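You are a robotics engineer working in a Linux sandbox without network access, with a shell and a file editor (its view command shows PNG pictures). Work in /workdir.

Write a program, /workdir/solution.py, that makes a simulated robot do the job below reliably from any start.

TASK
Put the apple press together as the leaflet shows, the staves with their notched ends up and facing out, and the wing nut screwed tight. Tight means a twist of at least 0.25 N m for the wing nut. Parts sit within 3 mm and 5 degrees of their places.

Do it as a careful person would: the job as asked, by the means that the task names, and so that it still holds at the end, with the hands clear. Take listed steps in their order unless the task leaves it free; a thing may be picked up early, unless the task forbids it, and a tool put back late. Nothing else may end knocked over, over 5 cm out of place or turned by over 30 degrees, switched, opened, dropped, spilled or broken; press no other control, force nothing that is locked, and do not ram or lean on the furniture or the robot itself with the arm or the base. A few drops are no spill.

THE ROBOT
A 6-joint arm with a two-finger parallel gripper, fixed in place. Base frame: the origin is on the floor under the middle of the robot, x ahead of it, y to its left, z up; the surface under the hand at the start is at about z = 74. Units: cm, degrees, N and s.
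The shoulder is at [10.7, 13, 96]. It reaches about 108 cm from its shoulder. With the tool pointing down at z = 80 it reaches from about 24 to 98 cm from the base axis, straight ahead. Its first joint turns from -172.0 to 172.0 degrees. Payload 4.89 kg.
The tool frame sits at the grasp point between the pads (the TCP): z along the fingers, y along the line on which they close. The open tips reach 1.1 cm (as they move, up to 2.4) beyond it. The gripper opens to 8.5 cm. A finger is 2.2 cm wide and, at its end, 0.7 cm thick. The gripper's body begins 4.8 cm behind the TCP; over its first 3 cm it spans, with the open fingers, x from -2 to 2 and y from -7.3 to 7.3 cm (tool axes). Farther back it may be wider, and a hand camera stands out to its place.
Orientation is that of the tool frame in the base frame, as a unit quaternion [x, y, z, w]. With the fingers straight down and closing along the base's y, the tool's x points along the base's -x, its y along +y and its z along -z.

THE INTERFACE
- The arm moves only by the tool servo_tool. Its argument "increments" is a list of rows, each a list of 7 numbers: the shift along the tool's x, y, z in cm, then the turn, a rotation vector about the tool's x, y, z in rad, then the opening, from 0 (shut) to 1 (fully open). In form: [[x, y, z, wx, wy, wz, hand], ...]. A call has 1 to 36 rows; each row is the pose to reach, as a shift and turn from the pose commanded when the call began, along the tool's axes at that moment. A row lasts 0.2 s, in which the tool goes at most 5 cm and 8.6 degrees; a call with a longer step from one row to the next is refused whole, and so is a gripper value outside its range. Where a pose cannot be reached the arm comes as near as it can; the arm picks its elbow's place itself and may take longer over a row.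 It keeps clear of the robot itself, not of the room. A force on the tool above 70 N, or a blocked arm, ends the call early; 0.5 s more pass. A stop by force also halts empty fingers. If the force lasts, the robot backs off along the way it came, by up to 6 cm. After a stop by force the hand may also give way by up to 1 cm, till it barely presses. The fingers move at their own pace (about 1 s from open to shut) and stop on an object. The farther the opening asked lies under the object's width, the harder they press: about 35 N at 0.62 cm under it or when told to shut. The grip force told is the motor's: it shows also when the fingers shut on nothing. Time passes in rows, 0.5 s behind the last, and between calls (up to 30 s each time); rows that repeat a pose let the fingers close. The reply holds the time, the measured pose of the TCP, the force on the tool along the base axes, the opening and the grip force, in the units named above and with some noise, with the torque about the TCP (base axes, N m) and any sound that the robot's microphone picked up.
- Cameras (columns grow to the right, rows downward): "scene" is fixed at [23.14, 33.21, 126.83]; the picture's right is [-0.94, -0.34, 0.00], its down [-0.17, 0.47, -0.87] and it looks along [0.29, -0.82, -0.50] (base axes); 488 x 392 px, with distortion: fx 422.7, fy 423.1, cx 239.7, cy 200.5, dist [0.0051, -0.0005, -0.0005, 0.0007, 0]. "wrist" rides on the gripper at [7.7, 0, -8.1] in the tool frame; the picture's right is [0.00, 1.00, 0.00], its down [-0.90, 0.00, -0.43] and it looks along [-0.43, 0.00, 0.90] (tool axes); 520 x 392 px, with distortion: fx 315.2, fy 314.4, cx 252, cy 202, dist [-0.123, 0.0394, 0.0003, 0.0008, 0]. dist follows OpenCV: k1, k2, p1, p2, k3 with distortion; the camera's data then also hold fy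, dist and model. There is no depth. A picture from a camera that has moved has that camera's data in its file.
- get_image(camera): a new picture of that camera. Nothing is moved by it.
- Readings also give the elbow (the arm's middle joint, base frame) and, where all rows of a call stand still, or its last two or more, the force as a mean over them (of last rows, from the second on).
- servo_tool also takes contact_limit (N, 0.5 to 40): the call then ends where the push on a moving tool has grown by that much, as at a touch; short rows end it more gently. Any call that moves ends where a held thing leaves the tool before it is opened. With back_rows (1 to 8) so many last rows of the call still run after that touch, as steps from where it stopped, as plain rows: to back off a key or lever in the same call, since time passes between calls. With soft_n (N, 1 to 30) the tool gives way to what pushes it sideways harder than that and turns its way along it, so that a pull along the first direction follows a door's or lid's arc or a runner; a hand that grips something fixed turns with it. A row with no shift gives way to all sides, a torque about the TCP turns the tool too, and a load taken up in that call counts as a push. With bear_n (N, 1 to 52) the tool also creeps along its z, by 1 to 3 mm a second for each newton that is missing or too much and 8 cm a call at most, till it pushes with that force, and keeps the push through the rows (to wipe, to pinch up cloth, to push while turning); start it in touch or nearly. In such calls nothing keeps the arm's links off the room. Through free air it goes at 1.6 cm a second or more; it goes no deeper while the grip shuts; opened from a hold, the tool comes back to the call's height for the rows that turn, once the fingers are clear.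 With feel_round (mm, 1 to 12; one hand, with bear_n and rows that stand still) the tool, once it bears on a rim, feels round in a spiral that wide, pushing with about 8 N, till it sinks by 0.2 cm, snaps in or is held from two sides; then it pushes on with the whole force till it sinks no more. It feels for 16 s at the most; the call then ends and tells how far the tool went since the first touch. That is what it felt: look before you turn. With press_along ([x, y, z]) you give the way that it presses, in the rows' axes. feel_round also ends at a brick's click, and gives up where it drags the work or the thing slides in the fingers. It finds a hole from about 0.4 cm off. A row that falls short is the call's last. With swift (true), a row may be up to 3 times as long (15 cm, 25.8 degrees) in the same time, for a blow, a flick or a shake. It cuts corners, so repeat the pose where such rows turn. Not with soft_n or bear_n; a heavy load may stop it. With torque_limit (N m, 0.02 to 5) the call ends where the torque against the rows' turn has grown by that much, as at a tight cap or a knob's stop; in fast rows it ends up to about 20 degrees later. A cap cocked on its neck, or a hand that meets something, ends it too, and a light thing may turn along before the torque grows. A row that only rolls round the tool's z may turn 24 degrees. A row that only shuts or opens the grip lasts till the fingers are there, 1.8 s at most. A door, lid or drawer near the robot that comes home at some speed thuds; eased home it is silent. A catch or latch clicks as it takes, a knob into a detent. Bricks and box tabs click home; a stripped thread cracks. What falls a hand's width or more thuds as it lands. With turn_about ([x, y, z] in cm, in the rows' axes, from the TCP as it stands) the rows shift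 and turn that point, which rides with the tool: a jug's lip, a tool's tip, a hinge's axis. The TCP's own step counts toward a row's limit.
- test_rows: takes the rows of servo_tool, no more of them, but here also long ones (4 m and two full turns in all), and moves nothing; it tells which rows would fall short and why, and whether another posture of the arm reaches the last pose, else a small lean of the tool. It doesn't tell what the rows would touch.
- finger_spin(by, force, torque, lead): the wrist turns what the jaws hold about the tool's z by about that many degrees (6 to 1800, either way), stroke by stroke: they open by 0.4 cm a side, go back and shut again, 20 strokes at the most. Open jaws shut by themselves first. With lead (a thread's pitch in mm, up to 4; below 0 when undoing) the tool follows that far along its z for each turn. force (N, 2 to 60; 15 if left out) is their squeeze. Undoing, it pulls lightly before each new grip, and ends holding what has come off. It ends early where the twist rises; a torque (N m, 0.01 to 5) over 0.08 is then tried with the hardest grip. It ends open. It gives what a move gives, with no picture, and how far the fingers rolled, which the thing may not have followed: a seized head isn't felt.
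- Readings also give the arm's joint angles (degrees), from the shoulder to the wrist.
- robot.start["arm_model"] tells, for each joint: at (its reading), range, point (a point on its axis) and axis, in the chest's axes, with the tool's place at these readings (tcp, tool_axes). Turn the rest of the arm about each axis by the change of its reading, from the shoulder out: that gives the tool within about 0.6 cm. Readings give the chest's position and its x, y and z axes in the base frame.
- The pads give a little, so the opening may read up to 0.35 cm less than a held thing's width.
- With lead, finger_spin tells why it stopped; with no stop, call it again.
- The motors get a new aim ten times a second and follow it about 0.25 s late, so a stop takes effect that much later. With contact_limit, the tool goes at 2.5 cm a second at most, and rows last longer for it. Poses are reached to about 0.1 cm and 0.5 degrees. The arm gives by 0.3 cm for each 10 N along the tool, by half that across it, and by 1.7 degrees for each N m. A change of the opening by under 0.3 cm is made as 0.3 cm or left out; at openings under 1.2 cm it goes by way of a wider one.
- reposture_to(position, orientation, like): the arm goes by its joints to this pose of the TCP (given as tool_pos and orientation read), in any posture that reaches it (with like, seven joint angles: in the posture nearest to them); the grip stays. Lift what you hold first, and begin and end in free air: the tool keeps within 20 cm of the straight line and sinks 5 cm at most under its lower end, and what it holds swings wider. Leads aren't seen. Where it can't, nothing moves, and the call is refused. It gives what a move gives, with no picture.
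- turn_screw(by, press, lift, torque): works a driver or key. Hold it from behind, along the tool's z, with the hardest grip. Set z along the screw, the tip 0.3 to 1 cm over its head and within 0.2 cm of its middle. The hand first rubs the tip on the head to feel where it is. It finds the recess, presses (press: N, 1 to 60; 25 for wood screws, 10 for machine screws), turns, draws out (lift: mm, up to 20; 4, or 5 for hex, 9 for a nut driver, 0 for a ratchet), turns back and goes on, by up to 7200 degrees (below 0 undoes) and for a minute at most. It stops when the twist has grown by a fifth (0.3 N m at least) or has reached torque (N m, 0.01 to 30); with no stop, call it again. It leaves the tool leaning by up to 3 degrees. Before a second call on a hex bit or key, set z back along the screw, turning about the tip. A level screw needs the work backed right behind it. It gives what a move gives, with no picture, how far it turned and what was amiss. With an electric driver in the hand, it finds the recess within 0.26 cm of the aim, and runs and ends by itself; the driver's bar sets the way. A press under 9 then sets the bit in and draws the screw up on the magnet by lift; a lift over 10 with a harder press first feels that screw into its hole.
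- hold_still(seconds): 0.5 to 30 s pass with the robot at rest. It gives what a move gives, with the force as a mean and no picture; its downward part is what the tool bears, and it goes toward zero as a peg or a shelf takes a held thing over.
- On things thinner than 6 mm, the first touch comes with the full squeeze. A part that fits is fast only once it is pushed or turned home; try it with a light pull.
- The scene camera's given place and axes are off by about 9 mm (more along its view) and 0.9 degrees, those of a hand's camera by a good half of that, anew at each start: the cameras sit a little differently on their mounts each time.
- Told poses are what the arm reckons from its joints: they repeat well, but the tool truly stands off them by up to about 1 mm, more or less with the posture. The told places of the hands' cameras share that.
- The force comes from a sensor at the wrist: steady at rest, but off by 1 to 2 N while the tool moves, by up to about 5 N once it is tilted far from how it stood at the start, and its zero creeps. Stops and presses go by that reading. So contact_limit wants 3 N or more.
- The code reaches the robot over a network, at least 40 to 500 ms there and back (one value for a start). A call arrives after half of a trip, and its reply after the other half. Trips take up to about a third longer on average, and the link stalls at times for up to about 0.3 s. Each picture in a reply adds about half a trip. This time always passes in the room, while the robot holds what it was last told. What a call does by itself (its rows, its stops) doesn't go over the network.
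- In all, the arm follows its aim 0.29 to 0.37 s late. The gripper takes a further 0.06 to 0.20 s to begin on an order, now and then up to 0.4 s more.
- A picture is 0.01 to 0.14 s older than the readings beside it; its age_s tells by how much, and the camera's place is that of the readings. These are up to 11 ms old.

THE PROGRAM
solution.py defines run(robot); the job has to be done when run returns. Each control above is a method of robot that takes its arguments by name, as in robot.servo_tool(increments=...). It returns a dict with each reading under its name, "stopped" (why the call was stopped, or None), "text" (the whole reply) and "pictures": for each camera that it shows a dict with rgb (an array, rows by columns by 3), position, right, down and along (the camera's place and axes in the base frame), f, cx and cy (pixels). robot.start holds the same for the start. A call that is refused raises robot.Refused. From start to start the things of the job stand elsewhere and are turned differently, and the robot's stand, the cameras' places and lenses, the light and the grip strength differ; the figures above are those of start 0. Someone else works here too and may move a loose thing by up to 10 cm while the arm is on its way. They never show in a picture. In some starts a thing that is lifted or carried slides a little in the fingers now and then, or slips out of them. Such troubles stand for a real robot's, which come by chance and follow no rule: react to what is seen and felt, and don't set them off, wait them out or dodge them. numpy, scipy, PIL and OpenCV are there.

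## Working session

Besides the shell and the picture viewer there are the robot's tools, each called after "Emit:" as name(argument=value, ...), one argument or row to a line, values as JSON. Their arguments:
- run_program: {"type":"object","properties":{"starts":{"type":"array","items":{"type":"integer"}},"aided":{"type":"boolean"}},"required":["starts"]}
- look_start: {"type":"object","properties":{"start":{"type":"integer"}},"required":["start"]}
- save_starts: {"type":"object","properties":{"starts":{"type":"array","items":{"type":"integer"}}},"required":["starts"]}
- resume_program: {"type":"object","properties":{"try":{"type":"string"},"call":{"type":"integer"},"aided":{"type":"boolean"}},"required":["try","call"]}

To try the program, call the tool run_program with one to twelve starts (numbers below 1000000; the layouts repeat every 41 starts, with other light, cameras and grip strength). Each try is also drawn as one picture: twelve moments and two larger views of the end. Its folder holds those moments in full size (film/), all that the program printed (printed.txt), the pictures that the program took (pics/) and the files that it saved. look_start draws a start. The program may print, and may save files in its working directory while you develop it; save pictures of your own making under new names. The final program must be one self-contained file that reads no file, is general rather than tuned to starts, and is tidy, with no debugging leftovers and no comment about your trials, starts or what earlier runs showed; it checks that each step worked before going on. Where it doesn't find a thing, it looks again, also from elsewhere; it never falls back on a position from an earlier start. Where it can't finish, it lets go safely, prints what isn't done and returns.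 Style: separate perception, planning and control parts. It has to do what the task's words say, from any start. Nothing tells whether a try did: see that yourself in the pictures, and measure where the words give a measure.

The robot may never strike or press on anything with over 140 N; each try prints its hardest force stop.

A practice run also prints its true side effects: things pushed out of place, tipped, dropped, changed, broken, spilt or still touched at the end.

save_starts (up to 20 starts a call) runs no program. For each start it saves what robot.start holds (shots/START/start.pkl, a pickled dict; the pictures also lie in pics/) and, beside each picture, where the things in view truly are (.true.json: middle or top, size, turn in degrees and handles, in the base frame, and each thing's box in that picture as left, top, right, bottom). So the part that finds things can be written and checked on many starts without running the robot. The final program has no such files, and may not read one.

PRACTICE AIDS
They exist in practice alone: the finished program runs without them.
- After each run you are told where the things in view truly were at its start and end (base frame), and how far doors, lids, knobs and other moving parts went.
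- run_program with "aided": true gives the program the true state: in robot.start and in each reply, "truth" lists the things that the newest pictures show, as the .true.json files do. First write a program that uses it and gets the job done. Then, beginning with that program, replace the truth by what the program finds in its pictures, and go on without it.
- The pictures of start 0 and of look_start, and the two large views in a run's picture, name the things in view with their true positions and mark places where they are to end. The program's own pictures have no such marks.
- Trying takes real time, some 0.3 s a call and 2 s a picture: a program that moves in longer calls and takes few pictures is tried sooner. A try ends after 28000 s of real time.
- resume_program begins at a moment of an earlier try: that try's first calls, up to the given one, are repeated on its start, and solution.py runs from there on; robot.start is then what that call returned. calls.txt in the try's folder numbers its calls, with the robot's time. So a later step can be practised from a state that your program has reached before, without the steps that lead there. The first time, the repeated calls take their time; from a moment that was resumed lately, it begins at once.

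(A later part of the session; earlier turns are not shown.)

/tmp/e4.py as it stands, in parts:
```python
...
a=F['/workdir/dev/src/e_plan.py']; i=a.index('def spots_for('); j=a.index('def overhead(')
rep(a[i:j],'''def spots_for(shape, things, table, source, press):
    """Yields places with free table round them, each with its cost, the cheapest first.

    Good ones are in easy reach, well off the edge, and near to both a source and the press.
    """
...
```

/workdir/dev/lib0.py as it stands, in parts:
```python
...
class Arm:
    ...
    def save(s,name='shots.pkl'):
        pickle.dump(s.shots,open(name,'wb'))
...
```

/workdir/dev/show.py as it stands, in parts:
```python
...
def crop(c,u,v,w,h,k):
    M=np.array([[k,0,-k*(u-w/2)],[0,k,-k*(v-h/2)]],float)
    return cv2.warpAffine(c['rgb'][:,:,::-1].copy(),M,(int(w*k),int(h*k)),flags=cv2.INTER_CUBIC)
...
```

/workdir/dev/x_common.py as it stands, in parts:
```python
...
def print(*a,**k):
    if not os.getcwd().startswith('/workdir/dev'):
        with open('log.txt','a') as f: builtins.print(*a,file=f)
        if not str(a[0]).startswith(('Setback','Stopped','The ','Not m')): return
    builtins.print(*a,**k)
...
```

Emit:
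run_program(
  starts=[500000,500001,500002,500003,500004,500005,500006,500007],
)

```text
start 500000: the program ran to its end; ended at 2582 s after 1221 calls; force stops 0; side effects: gk press stave7 on the floor; picture: runs/081_start500000/film.png
truly, at the start (base frame, cm): press base middle [45.6, -58.5, 84.0], turned -138.0 degrees; oak stave middle [81.0, -58.6, 79.5], turned 58.0 degrees; oak stave middle [82.2, -44.5, 79.5], turned 160.0 degrees; oak stave middle [80.3, -31.8, 79.5], turned -28.0 degrees; oak stave middle [59.2, -41.8, 79.5], turned 121.0 degrees; oak stave middle [59.6, -65.2, 79.5], turned 142.0 degrees; oak stave middle [63.9, -62.6, 79.5], turned 174.0 degrees; oak stave middle [76.5, -53.6, 79.5], turned 103.0 degrees; oak stave middle [43.6, -37.9, 79.5], turned 101.0 degrees; steel strainer middle [38.3, -80.6, 75.2], turned 113.0 degrees; iron hoop middle [24.3, -68.9, 74.9], turned -129.0 degrees; beech follower middle [28.7, -99.3, 78.6], turned 119.0 degrees; pressing block middle [82.4, -24.5, 75.2], turned 113.0 degrees; brass collar middle [37.3, -43.0, 74.6], turned 8.0 degrees; wing nut middle [64.2, -34.1, 75.2], turned -32.0 degrees; stave holder middle [69.3, -45.2, 75.3], turned -135.0 degrees
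truly, at the end (base frame, cm): press base middle [45.6, -58.5, 84.0], turned -138.0 degrees; oak stave middle [46.1, -65.4, 82.5], turned -3.0 degrees; oak stave middle [46.7, -53.3, 82.5], turned 177.0 degrees; oak stave middle [40.3, -59.0, 82.5], turned -93.0 degrees; oak stave middle [50.4, -63.9, 82.5], turned 42.0 degrees; oak stave middle [42.3, -54.8, 82.5], turned -138.0 degrees; oak stave middle [52.4, -59.7, 82.5], turned 87.0 degrees; oak stave middle [50.9, -55.3, 82.5], turned 132.0 degrees; steel strainer middle [46.3, -59.3, 78.2], turned 117.0 degrees; iron hoop middle [24.3, -68.9, 74.9], turned -129.0 degrees; beech follower middle [28.7, -99.3, 78.6], turned 119.0 degrees; pressing block middle [82.4, -24.5, 75.2], turned 113.0 degrees; brass collar middle [40.1, -78.0, 74.6], turned -29.0 degrees; wing nut middle [64.2, -34.1, 75.2], turned -32.0 degrees
Setback: the stave slipped out of the fingers
Setback: the stave is nowhere to be seen
Setback: the stave is nowhere to be seen
Setback: the stave is nowhere to be seen
Setback: found no way to move the stave
Setback: the stave is nowhere to be seen
Stopped: the stave could not be mounted
Not mounted: stave, hoop, follower, block, collar, wing nut.

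start 500001: the program ran to its end; ended at 1053 s after 507 calls; force stops 0; side effects: none; picture: runs/081_start500001/film.png
truly, at the start (base frame, cm): press base middle [50.2, -40.9, 84.0], turned -89.0 degrees; oak stave middle [58.6, 1.2, 79.5], turned 113.0 degrees; oak stave middle [34.8, -32.2, 79.5], turned -178.0 degrees; oak stave middle [40.8, 1.8, 79.5], turned 11.0 degrees; oak stave middle [67.9, -13.7, 79.5], turned 21.0 degrees; oak stave middle [50.4, 3.7, 79.5], turned -89.0 degrees; oak stave middle [63.8, -20.8, 79.5], turned -140.0 degrees; oak stave middle [40.1, -11.5, 79.5], turned 132.0 degrees; oak stave middle [44.9, -25.2, 79.5], turned -75.0 degrees; steel strainer middle [60.1, -60.1, 75.2], turned -133.0 degrees; iron hoop middle [39.9, -69.8, 74.9], turned 77.0 degrees; beech follower middle [62.5, -75.1, 78.6], turned 67.0 degrees; pressing block middle [33.3, -41.3, 75.2], turned 69.0 degrees; brass collar middle [65.4, -39.7, 74.6], turned -164.0 degrees; wing nut middle [74.9, -8.9, 75.2], turned 127.0 degrees
truly, at the end (base frame, cm): press base middle [50.2, -40.9, 84.0], turned -89.0 degrees; oak stave middle [47.0, -36.6, 82.5], turned -134.0 degrees; oak stave middle [51.4, -46.9, 82.5], turned 0.0 degrees; oak stave middle [45.3, -40.9, 82.5], turned -89.0 degrees; oak stave middle [55.6, -36.5, 82.5], turned 136.0 degrees; oak stave middle [55.7, -45.1, 82.5], turned 46.0 degrees; oak stave middle [47.1, -45.2, 82.5], turned -44.0 degrees; oak stave middle [51.3, -34.8, 82.5], turned -180.0 degrees; oak stave middle [57.4, -40.8, 82.5], turned 91.0 degrees; iron hoop middle [51.3, -40.9, 86.5], turned -90.0 degrees; beech follower middle [51.3, -40.9, 84.0], turned 124.0 degrees; pressing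 block middle [51.3, -40.8, 89.8], turned 90.0 degrees; brass collar middle [51.3, -40.9, 91.6], turned -45.0 degrees; wing nut middle [51.4, -40.8, 93.9], turned 176.0 degrees
Setback: the hoop slipped out of the fingers
Setback: the follower slipped out of the fingers
The press is put together; its wing nut is tight at 0.51 N m.

start 500002: the program ran to its end; ended at 943 s after 439 calls; force stops 0; side effects: none; picture: runs/081_start500002/film.png
truly, at the start (base frame, cm): press base middle [53.4, -42.1, 84.0], turned -82.0 degrees; oak stave middle [44.6, -1.9, 79.5], turned -5.0 degrees; oak stave middle [45.5, -13.6, 79.5], turned -75.0 degrees; oak stave middle [65.0, -21.3, 79.5], turned -98.0 degrees; oak stave middle [57.2, -0.8, 79.5], turned 116.0 degrees; oak stave middle [79.2, -22.1, 79.5], turned -166.0 degrees; oak stave middle [42.5, -23.0, 79.5], turned 177.0 degrees; oak stave middle [41.7, -15.9, 79.5], turned -80.0 degrees; oak stave middle [37.3, -33.4, 79.5], turned 169.0 degrees; steel strainer middle [60.3, -70.3, 75.2], turned 128.0 degrees; iron hoop middle [42.2, -69.5, 74.9], turned -90.0 degrees; beech follower middle [60.1, -90.0, 78.6], turned 99.0 degrees; pressing block middle [36.2, -44.4, 75.2], turned 66.0 degrees; brass collar middle [31.4, -12.9, 74.6], turned -59.0 degrees; wing nut middle [70.5, 0.7, 75.2], turned 6.0 degrees; stave holder middle [56.0, -18.0, 75.3], turned -90.0 degrees
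truly, at the end (base frame, cm): press base middle [53.4, -42.1, 84.0], turned -82.0 degrees; oak stave middle [55.4, -48.0, 82.5], turned 8.0 degrees; oak stave middle [48.5, -42.8, 82.5], turned -82.0 degrees; oak stave middle [59.4, -45.6, 82.5], turned 53.0 degrees; oak stave middle [49.7, -38.3, 82.5], turned -127.0 degrees; oak stave middle [58.2, -37.1, 82.5], turned 143.0 degrees; oak stave middle [50.8, -46.8, 82.5], turned -38.0 degrees; oak stave middle [53.7, -36.0, 82.5], turned -172.0 degrees; oak stave middle [60.5, -41.1, 82.5], turned 98.0 degrees; iron hoop middle [54.4, -41.9, 86.5], turned 98.0 degrees; beech follower middle [54.5, -42.0, 84.0], turned 78.0 degrees; pressing block middle [54.4, -41.9, 89.8], turned 98.0 degrees; brass collar middle [54.5, -41.9, 91.6], turned 65.0 degrees; wing nut middle [54.5, -42.0, 93.9], turned 175.0 degrees
The press is put together; its wing nut is tight at 0.45 N m.

start 500003: the program ran to its end; ended at 1051 s after 531 calls; force stops 0; side effects: none; picture: runs/081_start500003/film.png
truly, at the start (base frame, cm): press base middle [51.2, -44.1, 84.0], turned -90.0 degrees; oak stave middle [43.4, -11.1, 79.5], turned -109.0 degrees; oak stave middle [48.8, -16.7, 79.5], turned -21.0 degrees; oak stave middle [47.6, -0.3, 79.5], turned -61.0 degrees; oak stave middle [65.0, -1.0, 79.5], turned 13.0 degrees; oak stave middle [46.2, -26.6, 79.5], turned 82.0 degrees; oak stave middle [53.8, 3.2, 79.5], turned -78.0 degrees; oak stave middle [69.6, -30.5, 79.5], turned -70.0 degrees; oak stave middle [39.7, -3.5, 79.5], turned 132.0 degrees; steel strainer middle [59.1, -62.7, 75.2], turned 145.0 degrees; iron hoop middle [37.9, -69.6, 74.9], turned 92.0 degrees; beech follower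 middle [53.2, -76.5, 78.6], turned 98.0 degrees; pressing block middle [34.0, -39.7, 75.2], turned -159.0 degrees; brass collar middle [32.5, -17.7, 74.6], turned 126.0 degrees; wing nut middle [37.9, -30.1, 75.2], turned 87.0 degrees; stave holder middle [56.0, -18.0, 75.3], turned -90.0 degrees
truly, at the end (base frame, cm): press base middle [51.2, -44.1, 84.0], turned -90.0 degrees; oak stave middle [46.2, -44.0, 82.5], turned -91.0 degrees; oak stave middle [52.3, -50.1, 82.5], turned 0.0 degrees; oak stave middle [56.6, -39.8, 82.5], turned 135.0 degrees; oak stave middle [58.4, -44.1, 82.5], turned 90.0 degrees; oak stave middle [56.6, -48.4, 82.5], turned 45.0 degrees; oak stave middle [48.0, -48.3, 82.5], turned -45.0 degrees; oak stave middle [48.0, -39.7, 82.5], turned -135.0 degrees; oak stave middle [52.3, -38.0, 82.5], turned 180.0 degrees; iron hoop middle [52.3, -44.2, 86.5], turned -91.0 degrees; beech follower middle [52.2, -44.1, 84.0], turned 149.0 degrees; pressing block middle [52.4, -44.1, 89.8], turned 90.0 degrees; brass collar middle [52.3, -44.1, 91.6], turned 160.0 degrees; wing nut middle [52.3, -44.1, 93.9], turned -4.0 degrees
Setback: the stave slipped out of the fingers
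The press is put together; its wing nut is tight at 0.48 N m.

start 500004: the program ran to its end; ended at 967 s after 488 calls; force stops 0; side effects: none; picture: runs/081_start500004/film.png
truly, at the start (base frame, cm): press base middle [63.8, 21.6, 84.0], turned -43.0 degrees; oak stave middle [79.5, 43.9, 79.5], turned 120.0 degrees; oak stave middle [80.5, 35.6, 79.5], turned -163.0 degrees; oak stave middle [58.5, 55.4, 79.5], turned 46.0 degrees; oak stave middle [68.6, 39.3, 79.5], turned -64.0 degrees; oak stave middle [46.8, 40.4, 79.5], turned 13.0 degrees; oak stave middle [36.3, 31.6, 79.5], turned 4.0 degrees; oak stave middle [41.3, 23.6, 79.5], turned 171.0 degrees; oak stave middle [51.6, 62.2, 79.5], turned -64.0 degrees; steel strainer middle [85.1, 16.6, 75.2], turned -32.0 degrees; iron hoop middle [78.5, 0.2, 74.9], turned 127.0 degrees; beech follower middle [104.1, 6.8, 78.6], turned -123.0 degrees; pressing block middle [49.2, 33.5, 75.2], turned -146.0 degrees; brass collar middle [33.3, 52.4, 74.6], turned 164.0 degrees; wing nut middle [40.7, 65.4, 75.2], turned 75.0 degrees; stave holder middle [52.3, 48.1, 75.3], turned -45.0 degrees
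truly, at the end (base frame, cm): press base middle [63.8, 21.6, 84.0], turned -43.0 degrees; oak stave middle [70.6, 22.7, 82.5], turned 93.0 degrees; oak stave middle [60.4, 18.0, 82.5], turned -42.0 degrees; oak stave middle [64.8, 16.4, 82.5], turned 2.0 degrees; oak stave middle [64.3, 28.6, 82.5], turned -178.0 degrees; oak stave middle [69.0, 18.4, 82.5], turned 47.0 degrees; oak stave middle [68.6, 27.0, 82.5], turned 137.0 degrees; oak stave middle [60.1, 26.6, 82.5], turned -133.0 degrees; oak stave middle [58.5, 22.2, 82.5], turned -88.0 degrees; steel strainer middle [64.6, 22.5, 78.2], turned 30.0 degrees; iron hoop middle [64.5, 22.5, 86.5], turned 138.0 degrees; beech follower middle [64.6, 22.6, 84.0], turned -20.0 degrees; pressing block middle [64.6, 22.5, 89.8], turned -42.0 degrees; brass collar middle [64.6, 22.5, 91.6], turned 4.0 degrees; wing nut middle [64.6, 22.5, 93.9], turned -117.0 degrees
Setback: the stave is not in the fingers as it was taken
Setback: the stave slipped out of the fingers
The press is put together; its wing nut is tight at 0.50 N m.

start 500005: the program ran to its end; ended at 857 s after 435 calls; force stops 0; side effects: none; picture: runs/081_start500005/film.png
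truly, at the start (base frame, cm): press base middle [22.6, -79.9, 84.0], turned -89.0 degrees; oak stave middle [55.6, -55.1, 79.5], turned 87.0 degrees; oak stave middle [64.1, -79.8, 79.5], turned -80.0 degrees; oak stave middle [43.9, -53.7, 79.5], turned -40.0 degrees; oak stave middle [56.3, -68.1, 79.5], turned -23.0 degrees; oak stave middle [35.6, -74.1, 79.5], turned -88.0 degrees; oak stave middle [49.9, -53.9, 79.5], turned 83.0 degrees; oak stave middle [57.2, -86.7, 79.5], turned -65.0 degrees; oak stave middle [44.6, -84.6, 79.5], turned 101.0 degrees; steel strainer middle [3.7, -81.1, 75.2], turned -83.0 degrees; iron hoop middle [-4.6, -58.0, 74.9], turned -93.0 degrees; beech follower middle [-12.1, -90.5, 78.6], turned 51.0 degrees; pressing block middle [33.4, -56.5, 75.2], turned -20.0 degrees; brass collar middle [45.4, -60.8, 74.6], turned -20.0 degrees; wing nut middle [63.0, -61.2, 75.2], turned -58.0 degrees
truly, at the end (base frame, cm): press base middle [22.6, -79.9, 84.0], turned -89.0 degrees; oak stave middle [28.0, -75.5, 82.5], turned 135.0 degrees; oak stave middle [23.6, -73.8, 82.5], turned -180.0 degrees; oak stave middle [23.8, -85.9, 82.5], turned 1.0 degrees; oak stave middle [19.4, -75.6, 82.5], turned -135.0 degrees; oak stave middle [17.7, -79.9, 82.5], turned -89.0 degrees; oak stave middle [28.1, -84.1, 82.5], turned 46.0 degrees; oak stave middle [19.5, -84.2, 82.5], turned -44.0 degrees; oak stave middle [29.8, -79.8, 82.5], turned 91.0 degrees; steel strainer middle [23.7, -79.9, 78.2], turned 30.0 degrees; iron hoop middle [23.7, -79.9, 86.5], turned 90.0 degrees; beech follower middle [23.8, -79.9, 84.0], turned 43.0 degrees; pressing block middle [23.7, -79.8, 89.8], turned 91.0 degrees; brass collar middle [23.7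, -79.9, 91.6], turned 132.0 degrees; wing nut middle [23.7, -79.9, 93.9], turned 147.0 degrees; leaflet middle [20.8, -104.7, 87.3], turned 169.0 degrees
Setback: the strainer slipped out of the fingers
The press is put together; its wing nut is tight at 0.43 N m.

start 500006: the program ran to its end; ended at 885 s after 448 calls; force stops 0; side effects: none; picture: runs/081_start500006/film.png
truly, at the start (base frame, cm): press base middle [62.2, -41.2, 84.0], turned -83.0 degrees; oak stave middle [59.6, -2.7, 79.5], turned 18.0 degrees; oak stave middle [81.0, -31.6, 79.5], turned -101.0 degrees; oak stave middle [61.4, -27.0, 79.5], turned 71.0 degrees; oak stave middle [82.4, -19.3, 79.5], turned -47.0 degrees; oak stave middle [59.9, -13.3, 79.5], turned 27.0 degrees; oak stave middle [48.0, 1.4, 79.5], turned 77.0 degrees; oak stave middle [80.8, -49.7, 79.5], turned -47.0 degrees; oak stave middle [55.7, -26.6, 79.5], turned 12.0 degrees; steel strainer middle [71.5, -59.0, 75.2], turned -90.0 degrees; iron hoop middle [53.3, -69.2, 74.9], turned 149.0 degrees; beech follower middle [75.5, -72.8, 78.6], turned 138.0 degrees; pressing block middle [51.3, -20.3, 75.2], turned -4.0 degrees; brass collar middle [60.8, 2.9, 74.6], turned -132.0 degrees; wing nut middle [79.5, 2.6, 75.2], turned -47.0 degrees
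truly, at the end (base frame, cm): press base middle [62.2, -41.2, 84.0], turned -83.0 degrees; oak stave middle [67.1, -36.3, 82.5], turned 141.0 degrees; oak stave middle [57.3, -41.7, 82.5], turned -83.0 degrees; oak stave middle [68.1, -44.8, 82.5], turned 52.0 degrees; oak stave middle [62.6, -35.0, 82.5], turned -174.0 degrees; oak stave middle [69.4, -40.3, 82.5], turned 97.0 degrees; oak stave middle [59.6, -45.8, 82.5], turned -39.0 degrees; oak stave middle [58.6, -37.3, 82.5], turned -128.0 degrees; oak stave middle [64.0, -47.1, 82.5], turned 6.0 degrees; steel strainer middle [63.2, -41.0, 78.2], turned 128.0 degrees; iron hoop middle [63.3, -41.1, 86.5], turned 96.0 degrees; beech follower middle [63.4, -41.0, 84.0], turned -149.0 degrees; pressing block middle [63.3, -41.0, 89.8], turned -84.0 degrees; brass collar middle [63.3, -41.0, 91.6], turned 31.0 degrees; wing nut middle [63.3, -41.0, 93.9], turned 76.0 degrees
The press is put together; its wing nut is tight at 0.48 N m.

start 500007: the program ran to its end; ended at 2220 s after 915 calls; force stops 0; side effects: none; picture: runs/081_start500007/film.png
truly, at the start (base frame, cm): press base middle [79.6, -18.5, 84.0], turned -19.0 degrees; oak stave middle [74.5, 18.0, 79.5], turned 132.0 degrees; oak stave middle [68.9, 0.6, 79.5], turned -45.0 degrees; oak stave middle [57.1, -12.9, 79.5], turned 0.0 degrees; oak stave middle [93.5, 11.1, 79.5], turned 18.0 degrees; oak stave middle [58.3, 18.3, 79.5], turned 118.0 degrees; oak stave middle [83.0, 20.9, 79.5], turned 15.0 degrees; oak stave middle [73.4, 5.9, 79.5], turned -146.0 degrees; oak stave middle [56.6, 8.6, 79.5], turned -9.0 degrees; steel strainer middle [59.8, -24.9, 75.2], turned -86.0 degrees; iron hoop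 middle [68.1, -55.6, 74.9], turned -33.0 degrees; beech follower middle [100.8, -50.8, 78.6], turned -148.0 degrees; pressing block middle [59.0, -5.9, 75.2], turned 9.0 degrees; brass collar middle [66.9, 8.3, 74.6], turned 5.0 degrees; wing nut middle [71.5, 28.8, 75.2], turned -52.0 degrees; stave holder middle [81.0, 7.0, 75.3], turned -90.0 degrees
truly, at the end (base frame, cm): press base middle [79.6, -18.5, 84.0], turned -19.0 degrees; oak stave middle [85.5, -14.8, 82.5], turned 116.0 degrees; oak stave middle [74.3, -15.4, 82.5], turned -109.0 degrees; oak stave middle [77.4, -12.0, 82.5], turned -154.0 degrees; oak stave middle [82.0, -11.7, 82.5], turned 161.0 degrees; oak stave middle [74.5, -20.1, 82.5], turned -65.0 degrees; oak stave middle [82.7, -22.9, 82.5], turned 25.0 degrees; oak stave middle [85.7, -19.4, 82.5], turned 71.0 degrees; oak stave middle [78.0, -23.2, 82.5], turned -19.0 degrees; iron hoop middle [80.0, -17.5, 86.5], turned -19.0 degrees; beech follower middle [79.9, -17.4, 84.0], turned -157.0 degrees; pressing block middle [80.1, -17.5, 89.8], turned -19.0 degrees; brass collar middle [80.0, -17.4, 91.6], turned -11.0 degrees; wing nut middle [80.0, -17.4, 93.9], turned -155.0 degrees
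Setback: the stave slipped out of the fingers
Setback: the stave slipped out of the fingers
Setback: the stave slipped out of the fingers
Setback: the stave is nowhere to be seen
The press is put together; its wing nut is tight at 0.44 N m.
```

```bash
cd /workdir; cmp solution.py dev/final_5.py && echo same; ls runs/081_start500000 runs/081_start500000/film; head -c 1500 runs/081_start500000/calls.txt; grep -n -i "left the tool" runs/081_start500000/calls.txt | cut -c1-400
```

```text
same
runs/081_start500000:
calls.txt
film
film.png
pics
printed.txt
solution.py

runs/081_start500000/film:
00_0s.png
01_79s.png
02_137s.png
03_219s.png
04_348s.png
05_556s.png
06_906s.png
07_1126s.png
08_1389s.png
09_1719s.png
10_2118s.png
11_2582s.png
1 1.4 s servo_tool
2 1.5 s test_rows
3 5.6 s servo_tool
4 5.8 s get_image
5 6.0 s test_rows
6 8.7 s servo_tool
7 8.9 s get_image
8 9.2 s test_rows
9 11.8 s servo_tool
10 12.0 s get_image
11 12.2 s test_rows
12 15.1 s servo_tool
13 15.3 s get_image
14 15.6 s test_rows
15 18.2 s servo_tool
16 18.4 s get_image
17 18.7 s test_rows
18 21.3 s servo_tool
19 21.5 s get_image
20 21.8 s test_rows
21 24.4 s servo_tool
22 24.6 s get_image
23 24.9 s test_rows
24 27.5 s servo_tool
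25 27.6 s get_image
26 27.9 s test_rows
27 30.3 s servo_tool
28 30.5 s get_image
29 34.6 s test_rows
30 38.7 s servo_tool
31 38.9 s get_image
32 39.1 s test_rows
33 43.6 s servo_tool
34 43.8 s get_image
35 44.0 s test_rows
36 48.5 s servo_tool
37 48.7 s get_image
38 79.0 s test_rows
39 84.4 s servo_tool
40 84.6 s get_image
41 87.6 s servo_tool
42 87.8 s get_image
43 90.6 s servo_tool
44 92.3 s servo_tool
45 93.5 s servo_tool
46 93.8 s test_rows
47 97.4 s servo_tool
48 97.5 s get_image
49 99.2 s servo_tool
50 101.6 s servo_tool
51 106.4 s servo_tool
52 109.5 s servo_tool
53 111.5 s servo_tool
54 113.1 s servo_tool
55 115.0 s servo_tool
56 115.2 s get_image
57 120.1 s test_rows
58 122.7 s servo_tool
59 122.9 s get_image
60 126.0 s servo_tool
61 126.2 s get_image
62 129.1 s servo_tool
63 130.9 s servo_tool
64 132.2 s servo_tool
65 132.4 s test_rows
66 136.7 s servo_tool
67 136.8 s get_image
68 139.2 s servo_tool
69 139.4 s get_image
70 140.8 s servo_tool
71 141.8 s servo_tool
72 142.8 s servo_tool
73 145.3 s servo_t
```

View /workdir/runs/081_start500000/film.png

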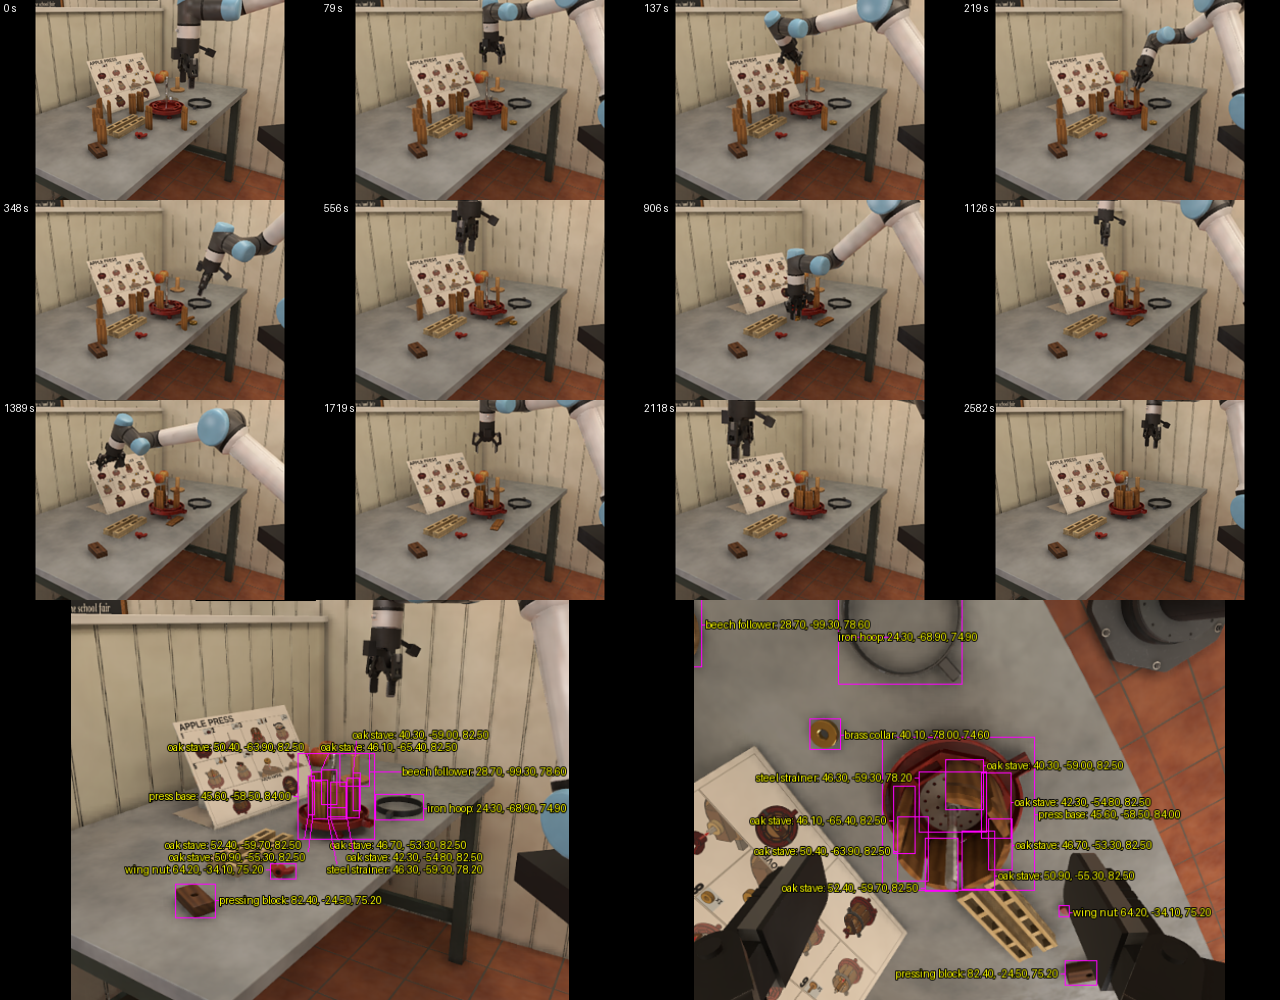

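```bash
cd /workdir; ls runs/081_start500000/pics | head -5; ls runs/081_start500000/pics | wc -l; sed -n 120,200p runs/081_start500000/calls.txt | awk '{printf "%s:%s:%s ", $1,$2,substr($4,1,3)}'; echo; cat dev/sheet.py; cat dev/x_common.py | head -120
```

```text
000_scene.json
000_scene.png
000_wrist.json
000_wrist.png
005_wrist.json
626
120:223.5:ser 121:223.7:tes 122:225.6:ser 123:225.9:get 124:228.2:ser 125:228.3:get 126:229.7:ser 127:230.7:ser 128:231.8:ser 129:232.8:ser 130:235.2:ser 131:236.5:ser 132:238.1:ser 133:239.3:ser 134:240.6:ser 135:241.8:ser 136:242.8:ser 137:245.3:ser 138:246.6:ser 139:247.9:ser 140:248.9:ser 141:249.9:ser 142:252.4:ser 143:253.8:ser 144:255.1:ser 145:256.1:ser 146:257.2:ser 147:259.4:ser 148:260.9:ser 149:262.2:ser 150:263.2:ser 151:265.6:ser 152:267.1:ser 153:268.4:ser 154:268.6:tes 155:270.4:ser 156:270.5:get 157:272.9:ser 158:273.0:get 159:274.4:ser 160:275.5:ser 161:277.7:ser 162:279.1:ser 163:280.6:ser 164:282.0:ser 165:283.6:ser 166:285.2:ser 167:287.1:ser 168:287.3:get 169:287.6:tes 170:292.5:ser 171:295.3:ser 172:295.5:get 173:295.8:tes 174:300.6:ser 175:302.1:ser 176:302.2:get 177:302.5:tes 178:306.1:ser 179:306.3:get 180:306.6:tes 181:311.4:ser 182:313.1:ser 183:313.2:get 184:328.4:tes 185:331.6:ser 186:331.8:get 187:332.1:tes 188:336.9:ser 189:338.4:ser 190:338.5:get 191:338.9:tes 192:342.5:ser 193:342.7:get 194:343.0:tes 195:347.8:ser 196:349.5:ser 197:349.8:get 198:377.3:tes 199:381.9:ser 200:382.1:get 
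import pickle, numpy as np, cv2, json
for cam in ['scene','wrist']:
  for part in range(4):
    ims=[]
    for s in range(part*12,min(40,part*12+12)):
        d=pickle.load(open(f'shots/{s}/start.pkl','rb'))
        im=d['pictures'][cam]['rgb'][:,:,::-1].copy()
        im=cv2.resize(im,(488,392))
        cv2.putText(im,str(s),(5,25),0,0.9,(0,255,255),2)
        ims.append(im)
    while len(ims)%4: ims.append(np.zeros_like(ims[0]))
    cv2.imwrite(f'v/sheet_{cam}{part}.png',np.vstack([np.hstack(ims[i:i+4]) for i in range(0,len(ims),4)]))
for s in range(40):
    d=pickle.load(open(f'shots/{s}/start.pkl','rb'))
    t=json.load(open(f'shots/{s}/pics/000_scene.true.json'))['things']
    p=d['pictures']
    print(s,d['tool_pos'],d['orientation'],d['chest position'],p['scene']['position'],p['scene']['rgb'].shape,p['scene']['f'],p['wrist']['rgb'].shape,p['wrist']['f'],p['wrist']['dist'][:2],len(t), t[0]['centre'],t[0]['yaw'],t[0]['size'])
import pickle,time
np.set_printoptions(precision=2,suppress=True,linewidth=170)
import builtins,glob,os
def print(*a,**k):
    if not os.getcwd().startswith('/workdir/dev'):
        with open('log.txt','a') as f: builtins.print(*a,file=f)
        if not str(a[0]).startswith(('Setback','Stopped','The ','Not m')): return
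    builtins.print(*a,**k)
log=print
def overlay(name,pic,things,held=(),others=(),k=2):
    E=[Edges(pic,t,2,others,False) for t in things]+[Edges(pic,t,2,others,True) for t in held]
    im=cv2.resize(pic.raw[:,:,::-1].copy(),None,fx=k,fy=k,interpolation=cv2.INTER_CUBIC)
    for e in E:
        if not len(e.points): continue
        for p,r,w in zip(pic.lens(carry(e.view(),e.points)),np.abs(e.misfit()),e.weight):
            cv2.circle(im,tuple(np.round(((p+.5)*k-.5)*8).astype(int).tolist()),8,(0,255,0) if r<1 and w>.5 else (255,0,255),-1,cv2.LINE_AA,3)
    cv2.imwrite(name+'.jpg',im)
def off(a,b):
    d=inverse(a)@b; t=to_twist(d); return np.r_[b[:3,3]-a[:3,3],np.degrees(a[:3,:3]@t[3:])]
def loc(a,b):
    t=to_twist(inverse(a)@b); return np.r_[t[:3],np.degrees(t[3:])]
def say(arm,tag):
    r=arm.reading; print('  ',tag,'t',r['t'],'STOP' if 'as much as was asked' in (r['stopped'] or '') else r['stopped'] or '',r['contact_force'],r['opening'],r.get('sound',''))
SHAPES={s.name:s for s in (BASE,STAVE,STRAINER,HOOP,FOLLOWER,BLOCK,COLLAR,NUT,LEAFLET,HOLDER)}
class Counted:
    def __init__(s,robot): s.r,s.n,s.start,s.Refused=robot,0,robot.start,robot.Refused
    def __getattr__(s,k):
        def f(**a):
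            s.n+=1
            if k=='servo_tool' and FUSE[0] is not None:
                rows=a['increments']
                if 'contact_limit' in a or rows[0][6]*8.5>FUSE[1]: FUSE[0]=None
                elif len(rows)<=FUSE[0]: FUSE[0]-=len(rows)
                else:
                    n=FUSE[0]; FUSE[0]=None; s.n+=1
                    rows=[list(r) for r in rows[:n+3]]; rows+=[list(rows[-1])]*(n+3-len(rows))
                    for r in rows[n:]: r[6]=min(1,(FUSE[1]+2.0)/8.5)
                    s.r.servo_tool(increments=rows)
                    r=dict(s.r.servo_tool(increments=[[0]*7]*3)); r['stopped']='SABOTAGE'; print('SABOTAGE',FUSE[2],np.array(r['tool_pos'])); return r
            r=getattr(s.r,k)(**a)
            if k=='get_image' and 'truth' in r: TRUTH.append(r['truth']); del TRUTH[:-4]
            return r
        return f
FUSE=[None,0,'']; TRUTH=[]
def true_near(thing):
    T=[t for L in TRUTH for t in L if thing.shape.name in str(t.get('name',''))and 'holder' not in t['name']]
    c=[np.array(t.get('centre',t.get('middle'))) for t in T]
    return 'off %.2f'%min([np.linalg.norm(x-thing.middle) for x in c]+[99])
def save_state(job):
    b,a=job.bench,job.arm
    pack=lambda L:[(t.shape.name,t.pose) for t in L]
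    pickle.dump(dict(base=b.base.pose,mounted=pack(b.mounted),loose=pack(b.loose),scenery=pack(b.scenery),told=a.eye.told,mount=a.eye.mount,grey=a.eye.grey,aim=a.aim,jaws=a.jaws,n=a.robot.n,
        table=b.table.corners,clutter=b.clutter[0].shape.__dict__),open('state_%d.pkl'%a.robot.n,'wb'))
    print('STATE',a.robot.n,'t',a.reading['t'])
    if 'swing' in RATE and len(b.mounted)==13:
        rng=np.random.default_rng(int(a.reading['t']*10)); true=b.places
        by={s:rng.choice([-1,1])*rng.uniform(*RATE['swing']) for s in(HOOP,BLOCK)}; print('SABOTAGE swing',list(by.values()))
        b.places=lambda s:[true(s)[0]@turn('z',by[s])] if s in by else true(s)
        job.square_up(); b.places=true; print('SABOTAGE done')
        for p in b.mounted:
            if p.shape in by: p.pose=true(p.shape)[0]
def load_state(job,path):
    d=pickle.load(open(path,'rb')); b,a=job.bench,job.arm
    un=lambda L:[Thing(SHAPES[n],p) for n,p in L]
    b.base=Thing(BASE,d['base']); b.mounted,b.loose,b.scenery=un(d['mounted']),un(d['loose']),un(d['scenery']); b.table=Solid(d['table'])
    a.eye.mount,a.eye.grey,a.aim,a.jaws=d['mount'],d['grey'],d['aim'],d['jaws']
    a.eye.told=d.get('told',CAMERA_MOUNT)
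    if hasattr(a.robot,'n'): a.robot.n=d['n']
    c=Clutter.__new__(Clutter); c.__dict__.update(d['clutter']); b.clutter=[Thing(c,np.eye(4))]
RESUME=None
def resume(job):
    a=job.arm
    if RESUME or a.reading['t']>30:
        path=RESUME or min(sorted(glob.glob('/workdir/runs/0[3-9]*/state_*.pkl')),key=lambda f:sum(gap(pickle.load(open(f,'rb'))['aim'],a.pose)*np.array([1,.1])).round(2))
        print('resumed',path); load_state(job,path); job.robot.start=dict(job.robot.start,pictures={'scene':dict(position=[0,0,100],along=[1,0,-1])})
        if gap(a.aim,a.pose)[0]>.5: a.aim,a.samples,a.jaws=a.pose,0,0.0
        if 'held' in RATE:
            shape,P,things,pose=unkeep(RATE['held']); b=job.bench; b.loose=[t for t in things[1+len(b.mounted):] if t.shape in STEPS]
            hold=inverse(pose); grasp=min(HANDLING[shape].grasps,key=lambda g:np.abs(g.pose-hold).sum())
            a.load=Load(shape,pose,a.opening); job.move=Move(grasp,hold,raised(a.pose@pose,-2),0.5,False,0)
            try: job.put_down(job.move)
            except Setback as e: print('Setback:',e)
        if 'lay' in RATE:
            shape=STEPS[len(job.bench.mounted)]; part=[p for p in job.bench.loose if p.shape is shape][0]; pl=job.planner(shape); roll=levelling(part)
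            taking=pl.costs(part.pose@roll,part,True,2.5,pl.every); others=job.bench.obstacles(part)
            spots=list(itertools.islice(spots_for(shape,others,job.bench.table,part.middle,job.bench.base.middle),2))
            poses,there,_=pl.stops(spots,[turn(*RATE['lay'])],part,pl.every,np.zeros(len(pl.every)))
            job.take(part,turned(pl.cheapest(taking,poses,there,0,False),roll)); job.put_down(job.move)
KEPT=[0]
def keep(tag,shape,pictures,things,extra):
    KEPT[0]+=1
    P=[dict({k:v for k,v in p.__dict__.items() if k not in('maps','eye','load','raw')},png=cv2.imencode('.png',p.raw)[1],load=p.load and (p.load.shape.name,p.load.pose)) for p in pictures]
    if P: pickle.dump(dict(shape=shape.name,pictures=P,told=pictures[0].eye.told,mount=pictures[0].eye.mount,grey=pictures[0].eye.grey,things=[(t.shape.name,t.pose) for t in things],extra=extra),open('%s_%04d_%d.pkl'%(tag,Picture.time,KEPT[0]),'wb'))
def unkeep(path):
    d=pickle.load(open(path,'rb')); eye=Eye(); eye.mount,eye.grey=d['mount'],d['grey']; eye.told=d.get('told',CAMERA_MOUNT); P=[]
    for q in d['pictures']:
        p=Picture.__new__(Picture); p.__dict__.update(q); p.eye,p.maps,p.raw=eye,{},cv2.imdecode(q['png'],1); p.time=0
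        if 'tool' in q: p.told=q['tool']@CAMERA_MOUNT
        p.load=q['load'] and Thing(SHAPES[q['load'][0]],q['load'][1]); P.append(p)
    return SHAPES[d['shape']],P,[Thing(SHAPES[n],p) for n,p in d['things']],d['extra']
RATE={}
DROPS={}
def sabotage(job,when):
    a=job.arm; k=len(job.bench.mounted)
    if when!='lift' or not RATE or DROPS.get(k,0)>=RATE.get('most',1): return
    rng=np.random.default_rng([int(abs(a.robot.start['tool_pos'][0])*1000),int(a.reading['t']*10)])
    if rng.random()<RATE.get(a.load.shape.name,RATE['*']): FUSE[:]=int(rng.integers(*RATE['rows'])),a.load.width,a.load.shape.name; DROPS[k]=DROPS.get(k,0)+1
RATE={}
```

```bash
cd /workdir; python3 -c "
from PIL import Image
d='runs/081_start500000/film/'
ims=[Image.open(d+n).convert('RGB') for n in ('03_219s.png','04_348s.png','05_556s.png','06_906s.png')]
print(ims[0].size)
w,h=ims[0].size
S=Image.new('RGB',(1200,900))
for k,im in enumerate(ims): S.paste(im.crop((int(w*.3),int(h*.35),int(w*.9),int(h*.85))).resize((600,450),Image.LANCZOS),(600*(k%2),450*(k//2)))
S.save('v/a.png')"
```

```text
(640, 400)
```

View /workdir/v/a.png

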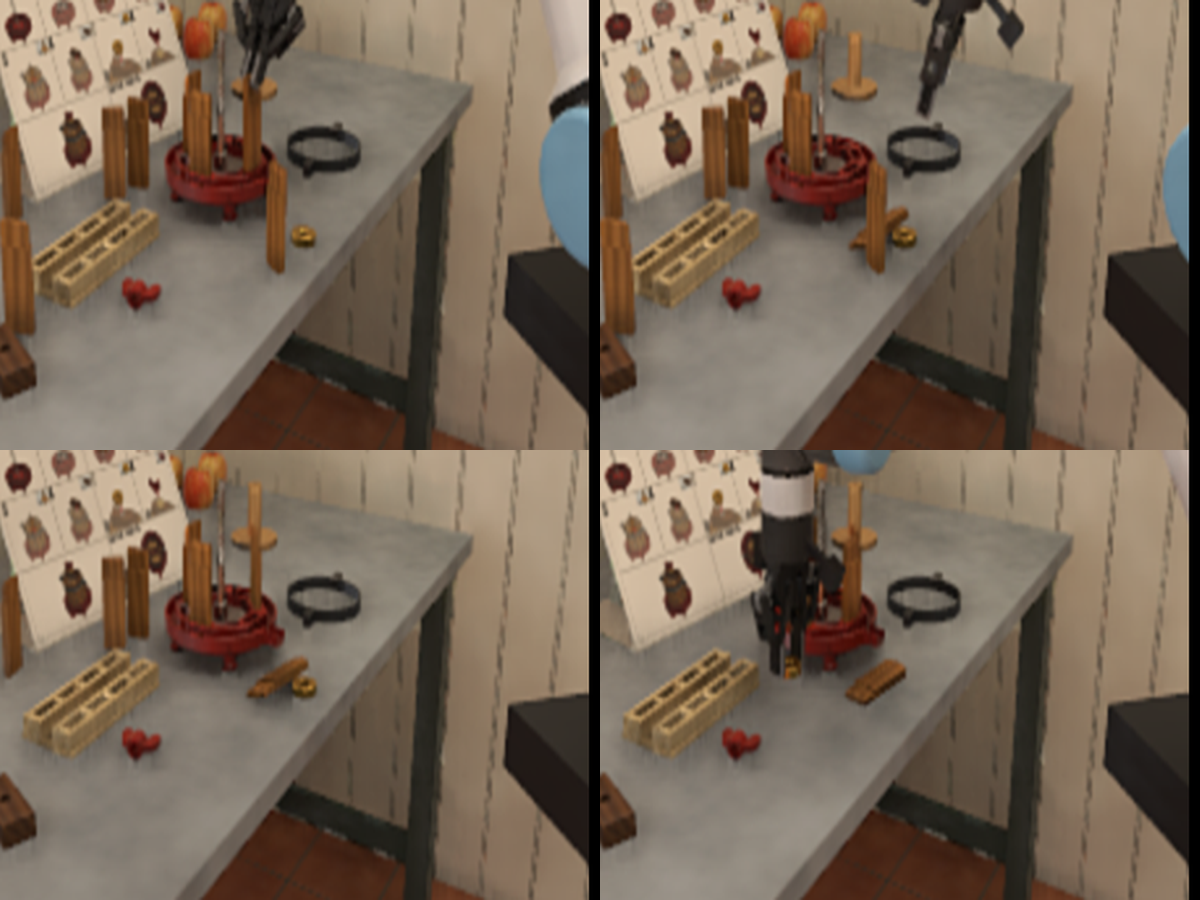

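```bash
cd /workdir; cat > dev/strip.py <<'E'
import sys,glob,os,cv2,numpy as np
d,a,b=sys.argv[1],int(sys.argv[2]),int(sys.argv[3]); cols=int(sys.argv[4]) if len(sys.argv)>4 else 3; k=float(sys.argv[5]) if len(sys.argv)>5 else 1
fs=[f for f in sorted(glob.glob(f'/workdir/runs/{d}/pics/*_wrist.png'),key=lambda f:int(os.path.basename(f).split('_')[0])) if a<=int(os.path.basename(f).split('_')[0])<=b]
ims=[]
for f in fs:
    im=cv2.resize(cv2.imread(f),None,fx=k,fy=k,interpolation=cv2.INTER_AREA if k<1 else cv2.INTER_CUBIC); cv2.putText(im,os.path.basename(f).split('_')[0],(5,20),0,.7,(0,255,255),2); ims.append(im)
while len(ims)%cols: ims.append(ims[0]*0)
cv2.imwrite('/workdir/v/a.png',np.vstack([np.hstack(ims[i:i+cols]) for i in range(0,len(ims),cols)])); print(len(fs))
E
sed -n 96,120p runs/081_start500000/calls.txt | awk '{printf "%s:%s:%s ", $1,$2,substr($4,1,3)}'; ls runs/081_start500000/pics | grep png | sed -n 20,45p | tr '\n' ' '; python3 dev/strip.py 081_start500000 100 170 3
```

```text
96:185.5:ser 97:185.6:get 98:189.5:tes 99:192.9:ser 100:193.1:get 101:196.2:ser 102:196.3:get 103:199.3:ser 104:201.1:ser 105:202.3:ser 106:202.6:tes 107:207.5:ser 108:208.9:ser 109:209.1:get 110:211.4:ser 111:211.6:get 112:212.9:ser 113:214.0:ser 114:215.0:ser 115:216.0:ser 116:218.0:ser 117:219.4:ser 118:220.9:ser 119:222.5:ser 120:223.5:ser 075_wrist.png 083_wrist.png 085_wrist.png 094_wrist.png 098_wrist.png 1004_wrist.png 1007_wrist.png 100_wrist.png 1011_wrist.png 1016_wrist.png 1020_wrist.png 1023_wrist.png 1026_wrist.png 1029_wrist.png 1032_wrist.png 1035_wrist.png 1038_wrist.png 1041_wrist.png 1044_wrist.png 1047_wrist.png 1050_wrist.png 1053_wrist.png 1057_wrist.png 1063_wrist.png 1068_wrist.png 1071_wrist.png 10
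```

View /workdir/v/a.png

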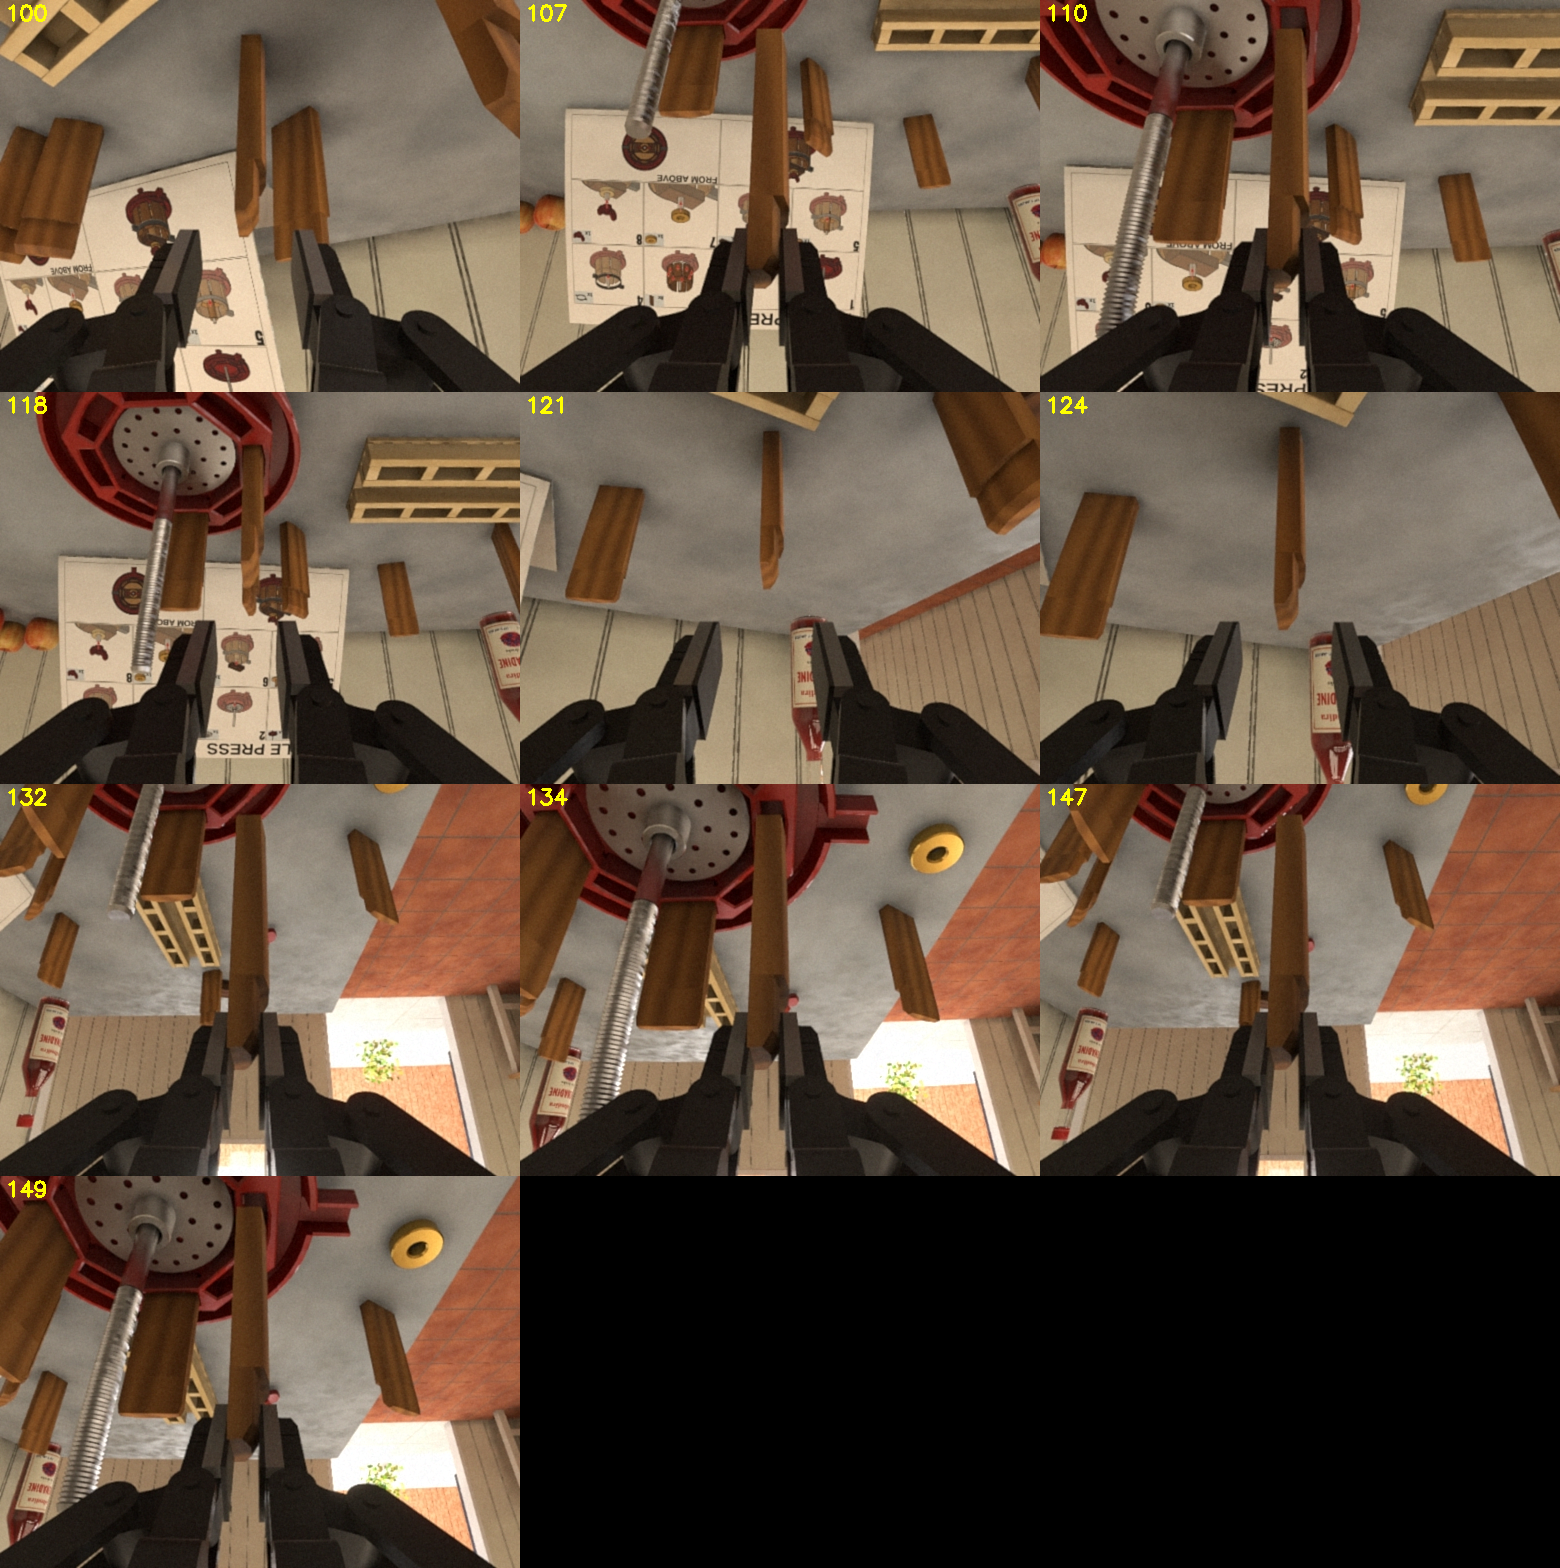

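```bash
cd /workdir; python3 dev/strip.py 081_start500000 171 225 3 1.0
```

```text
10
```

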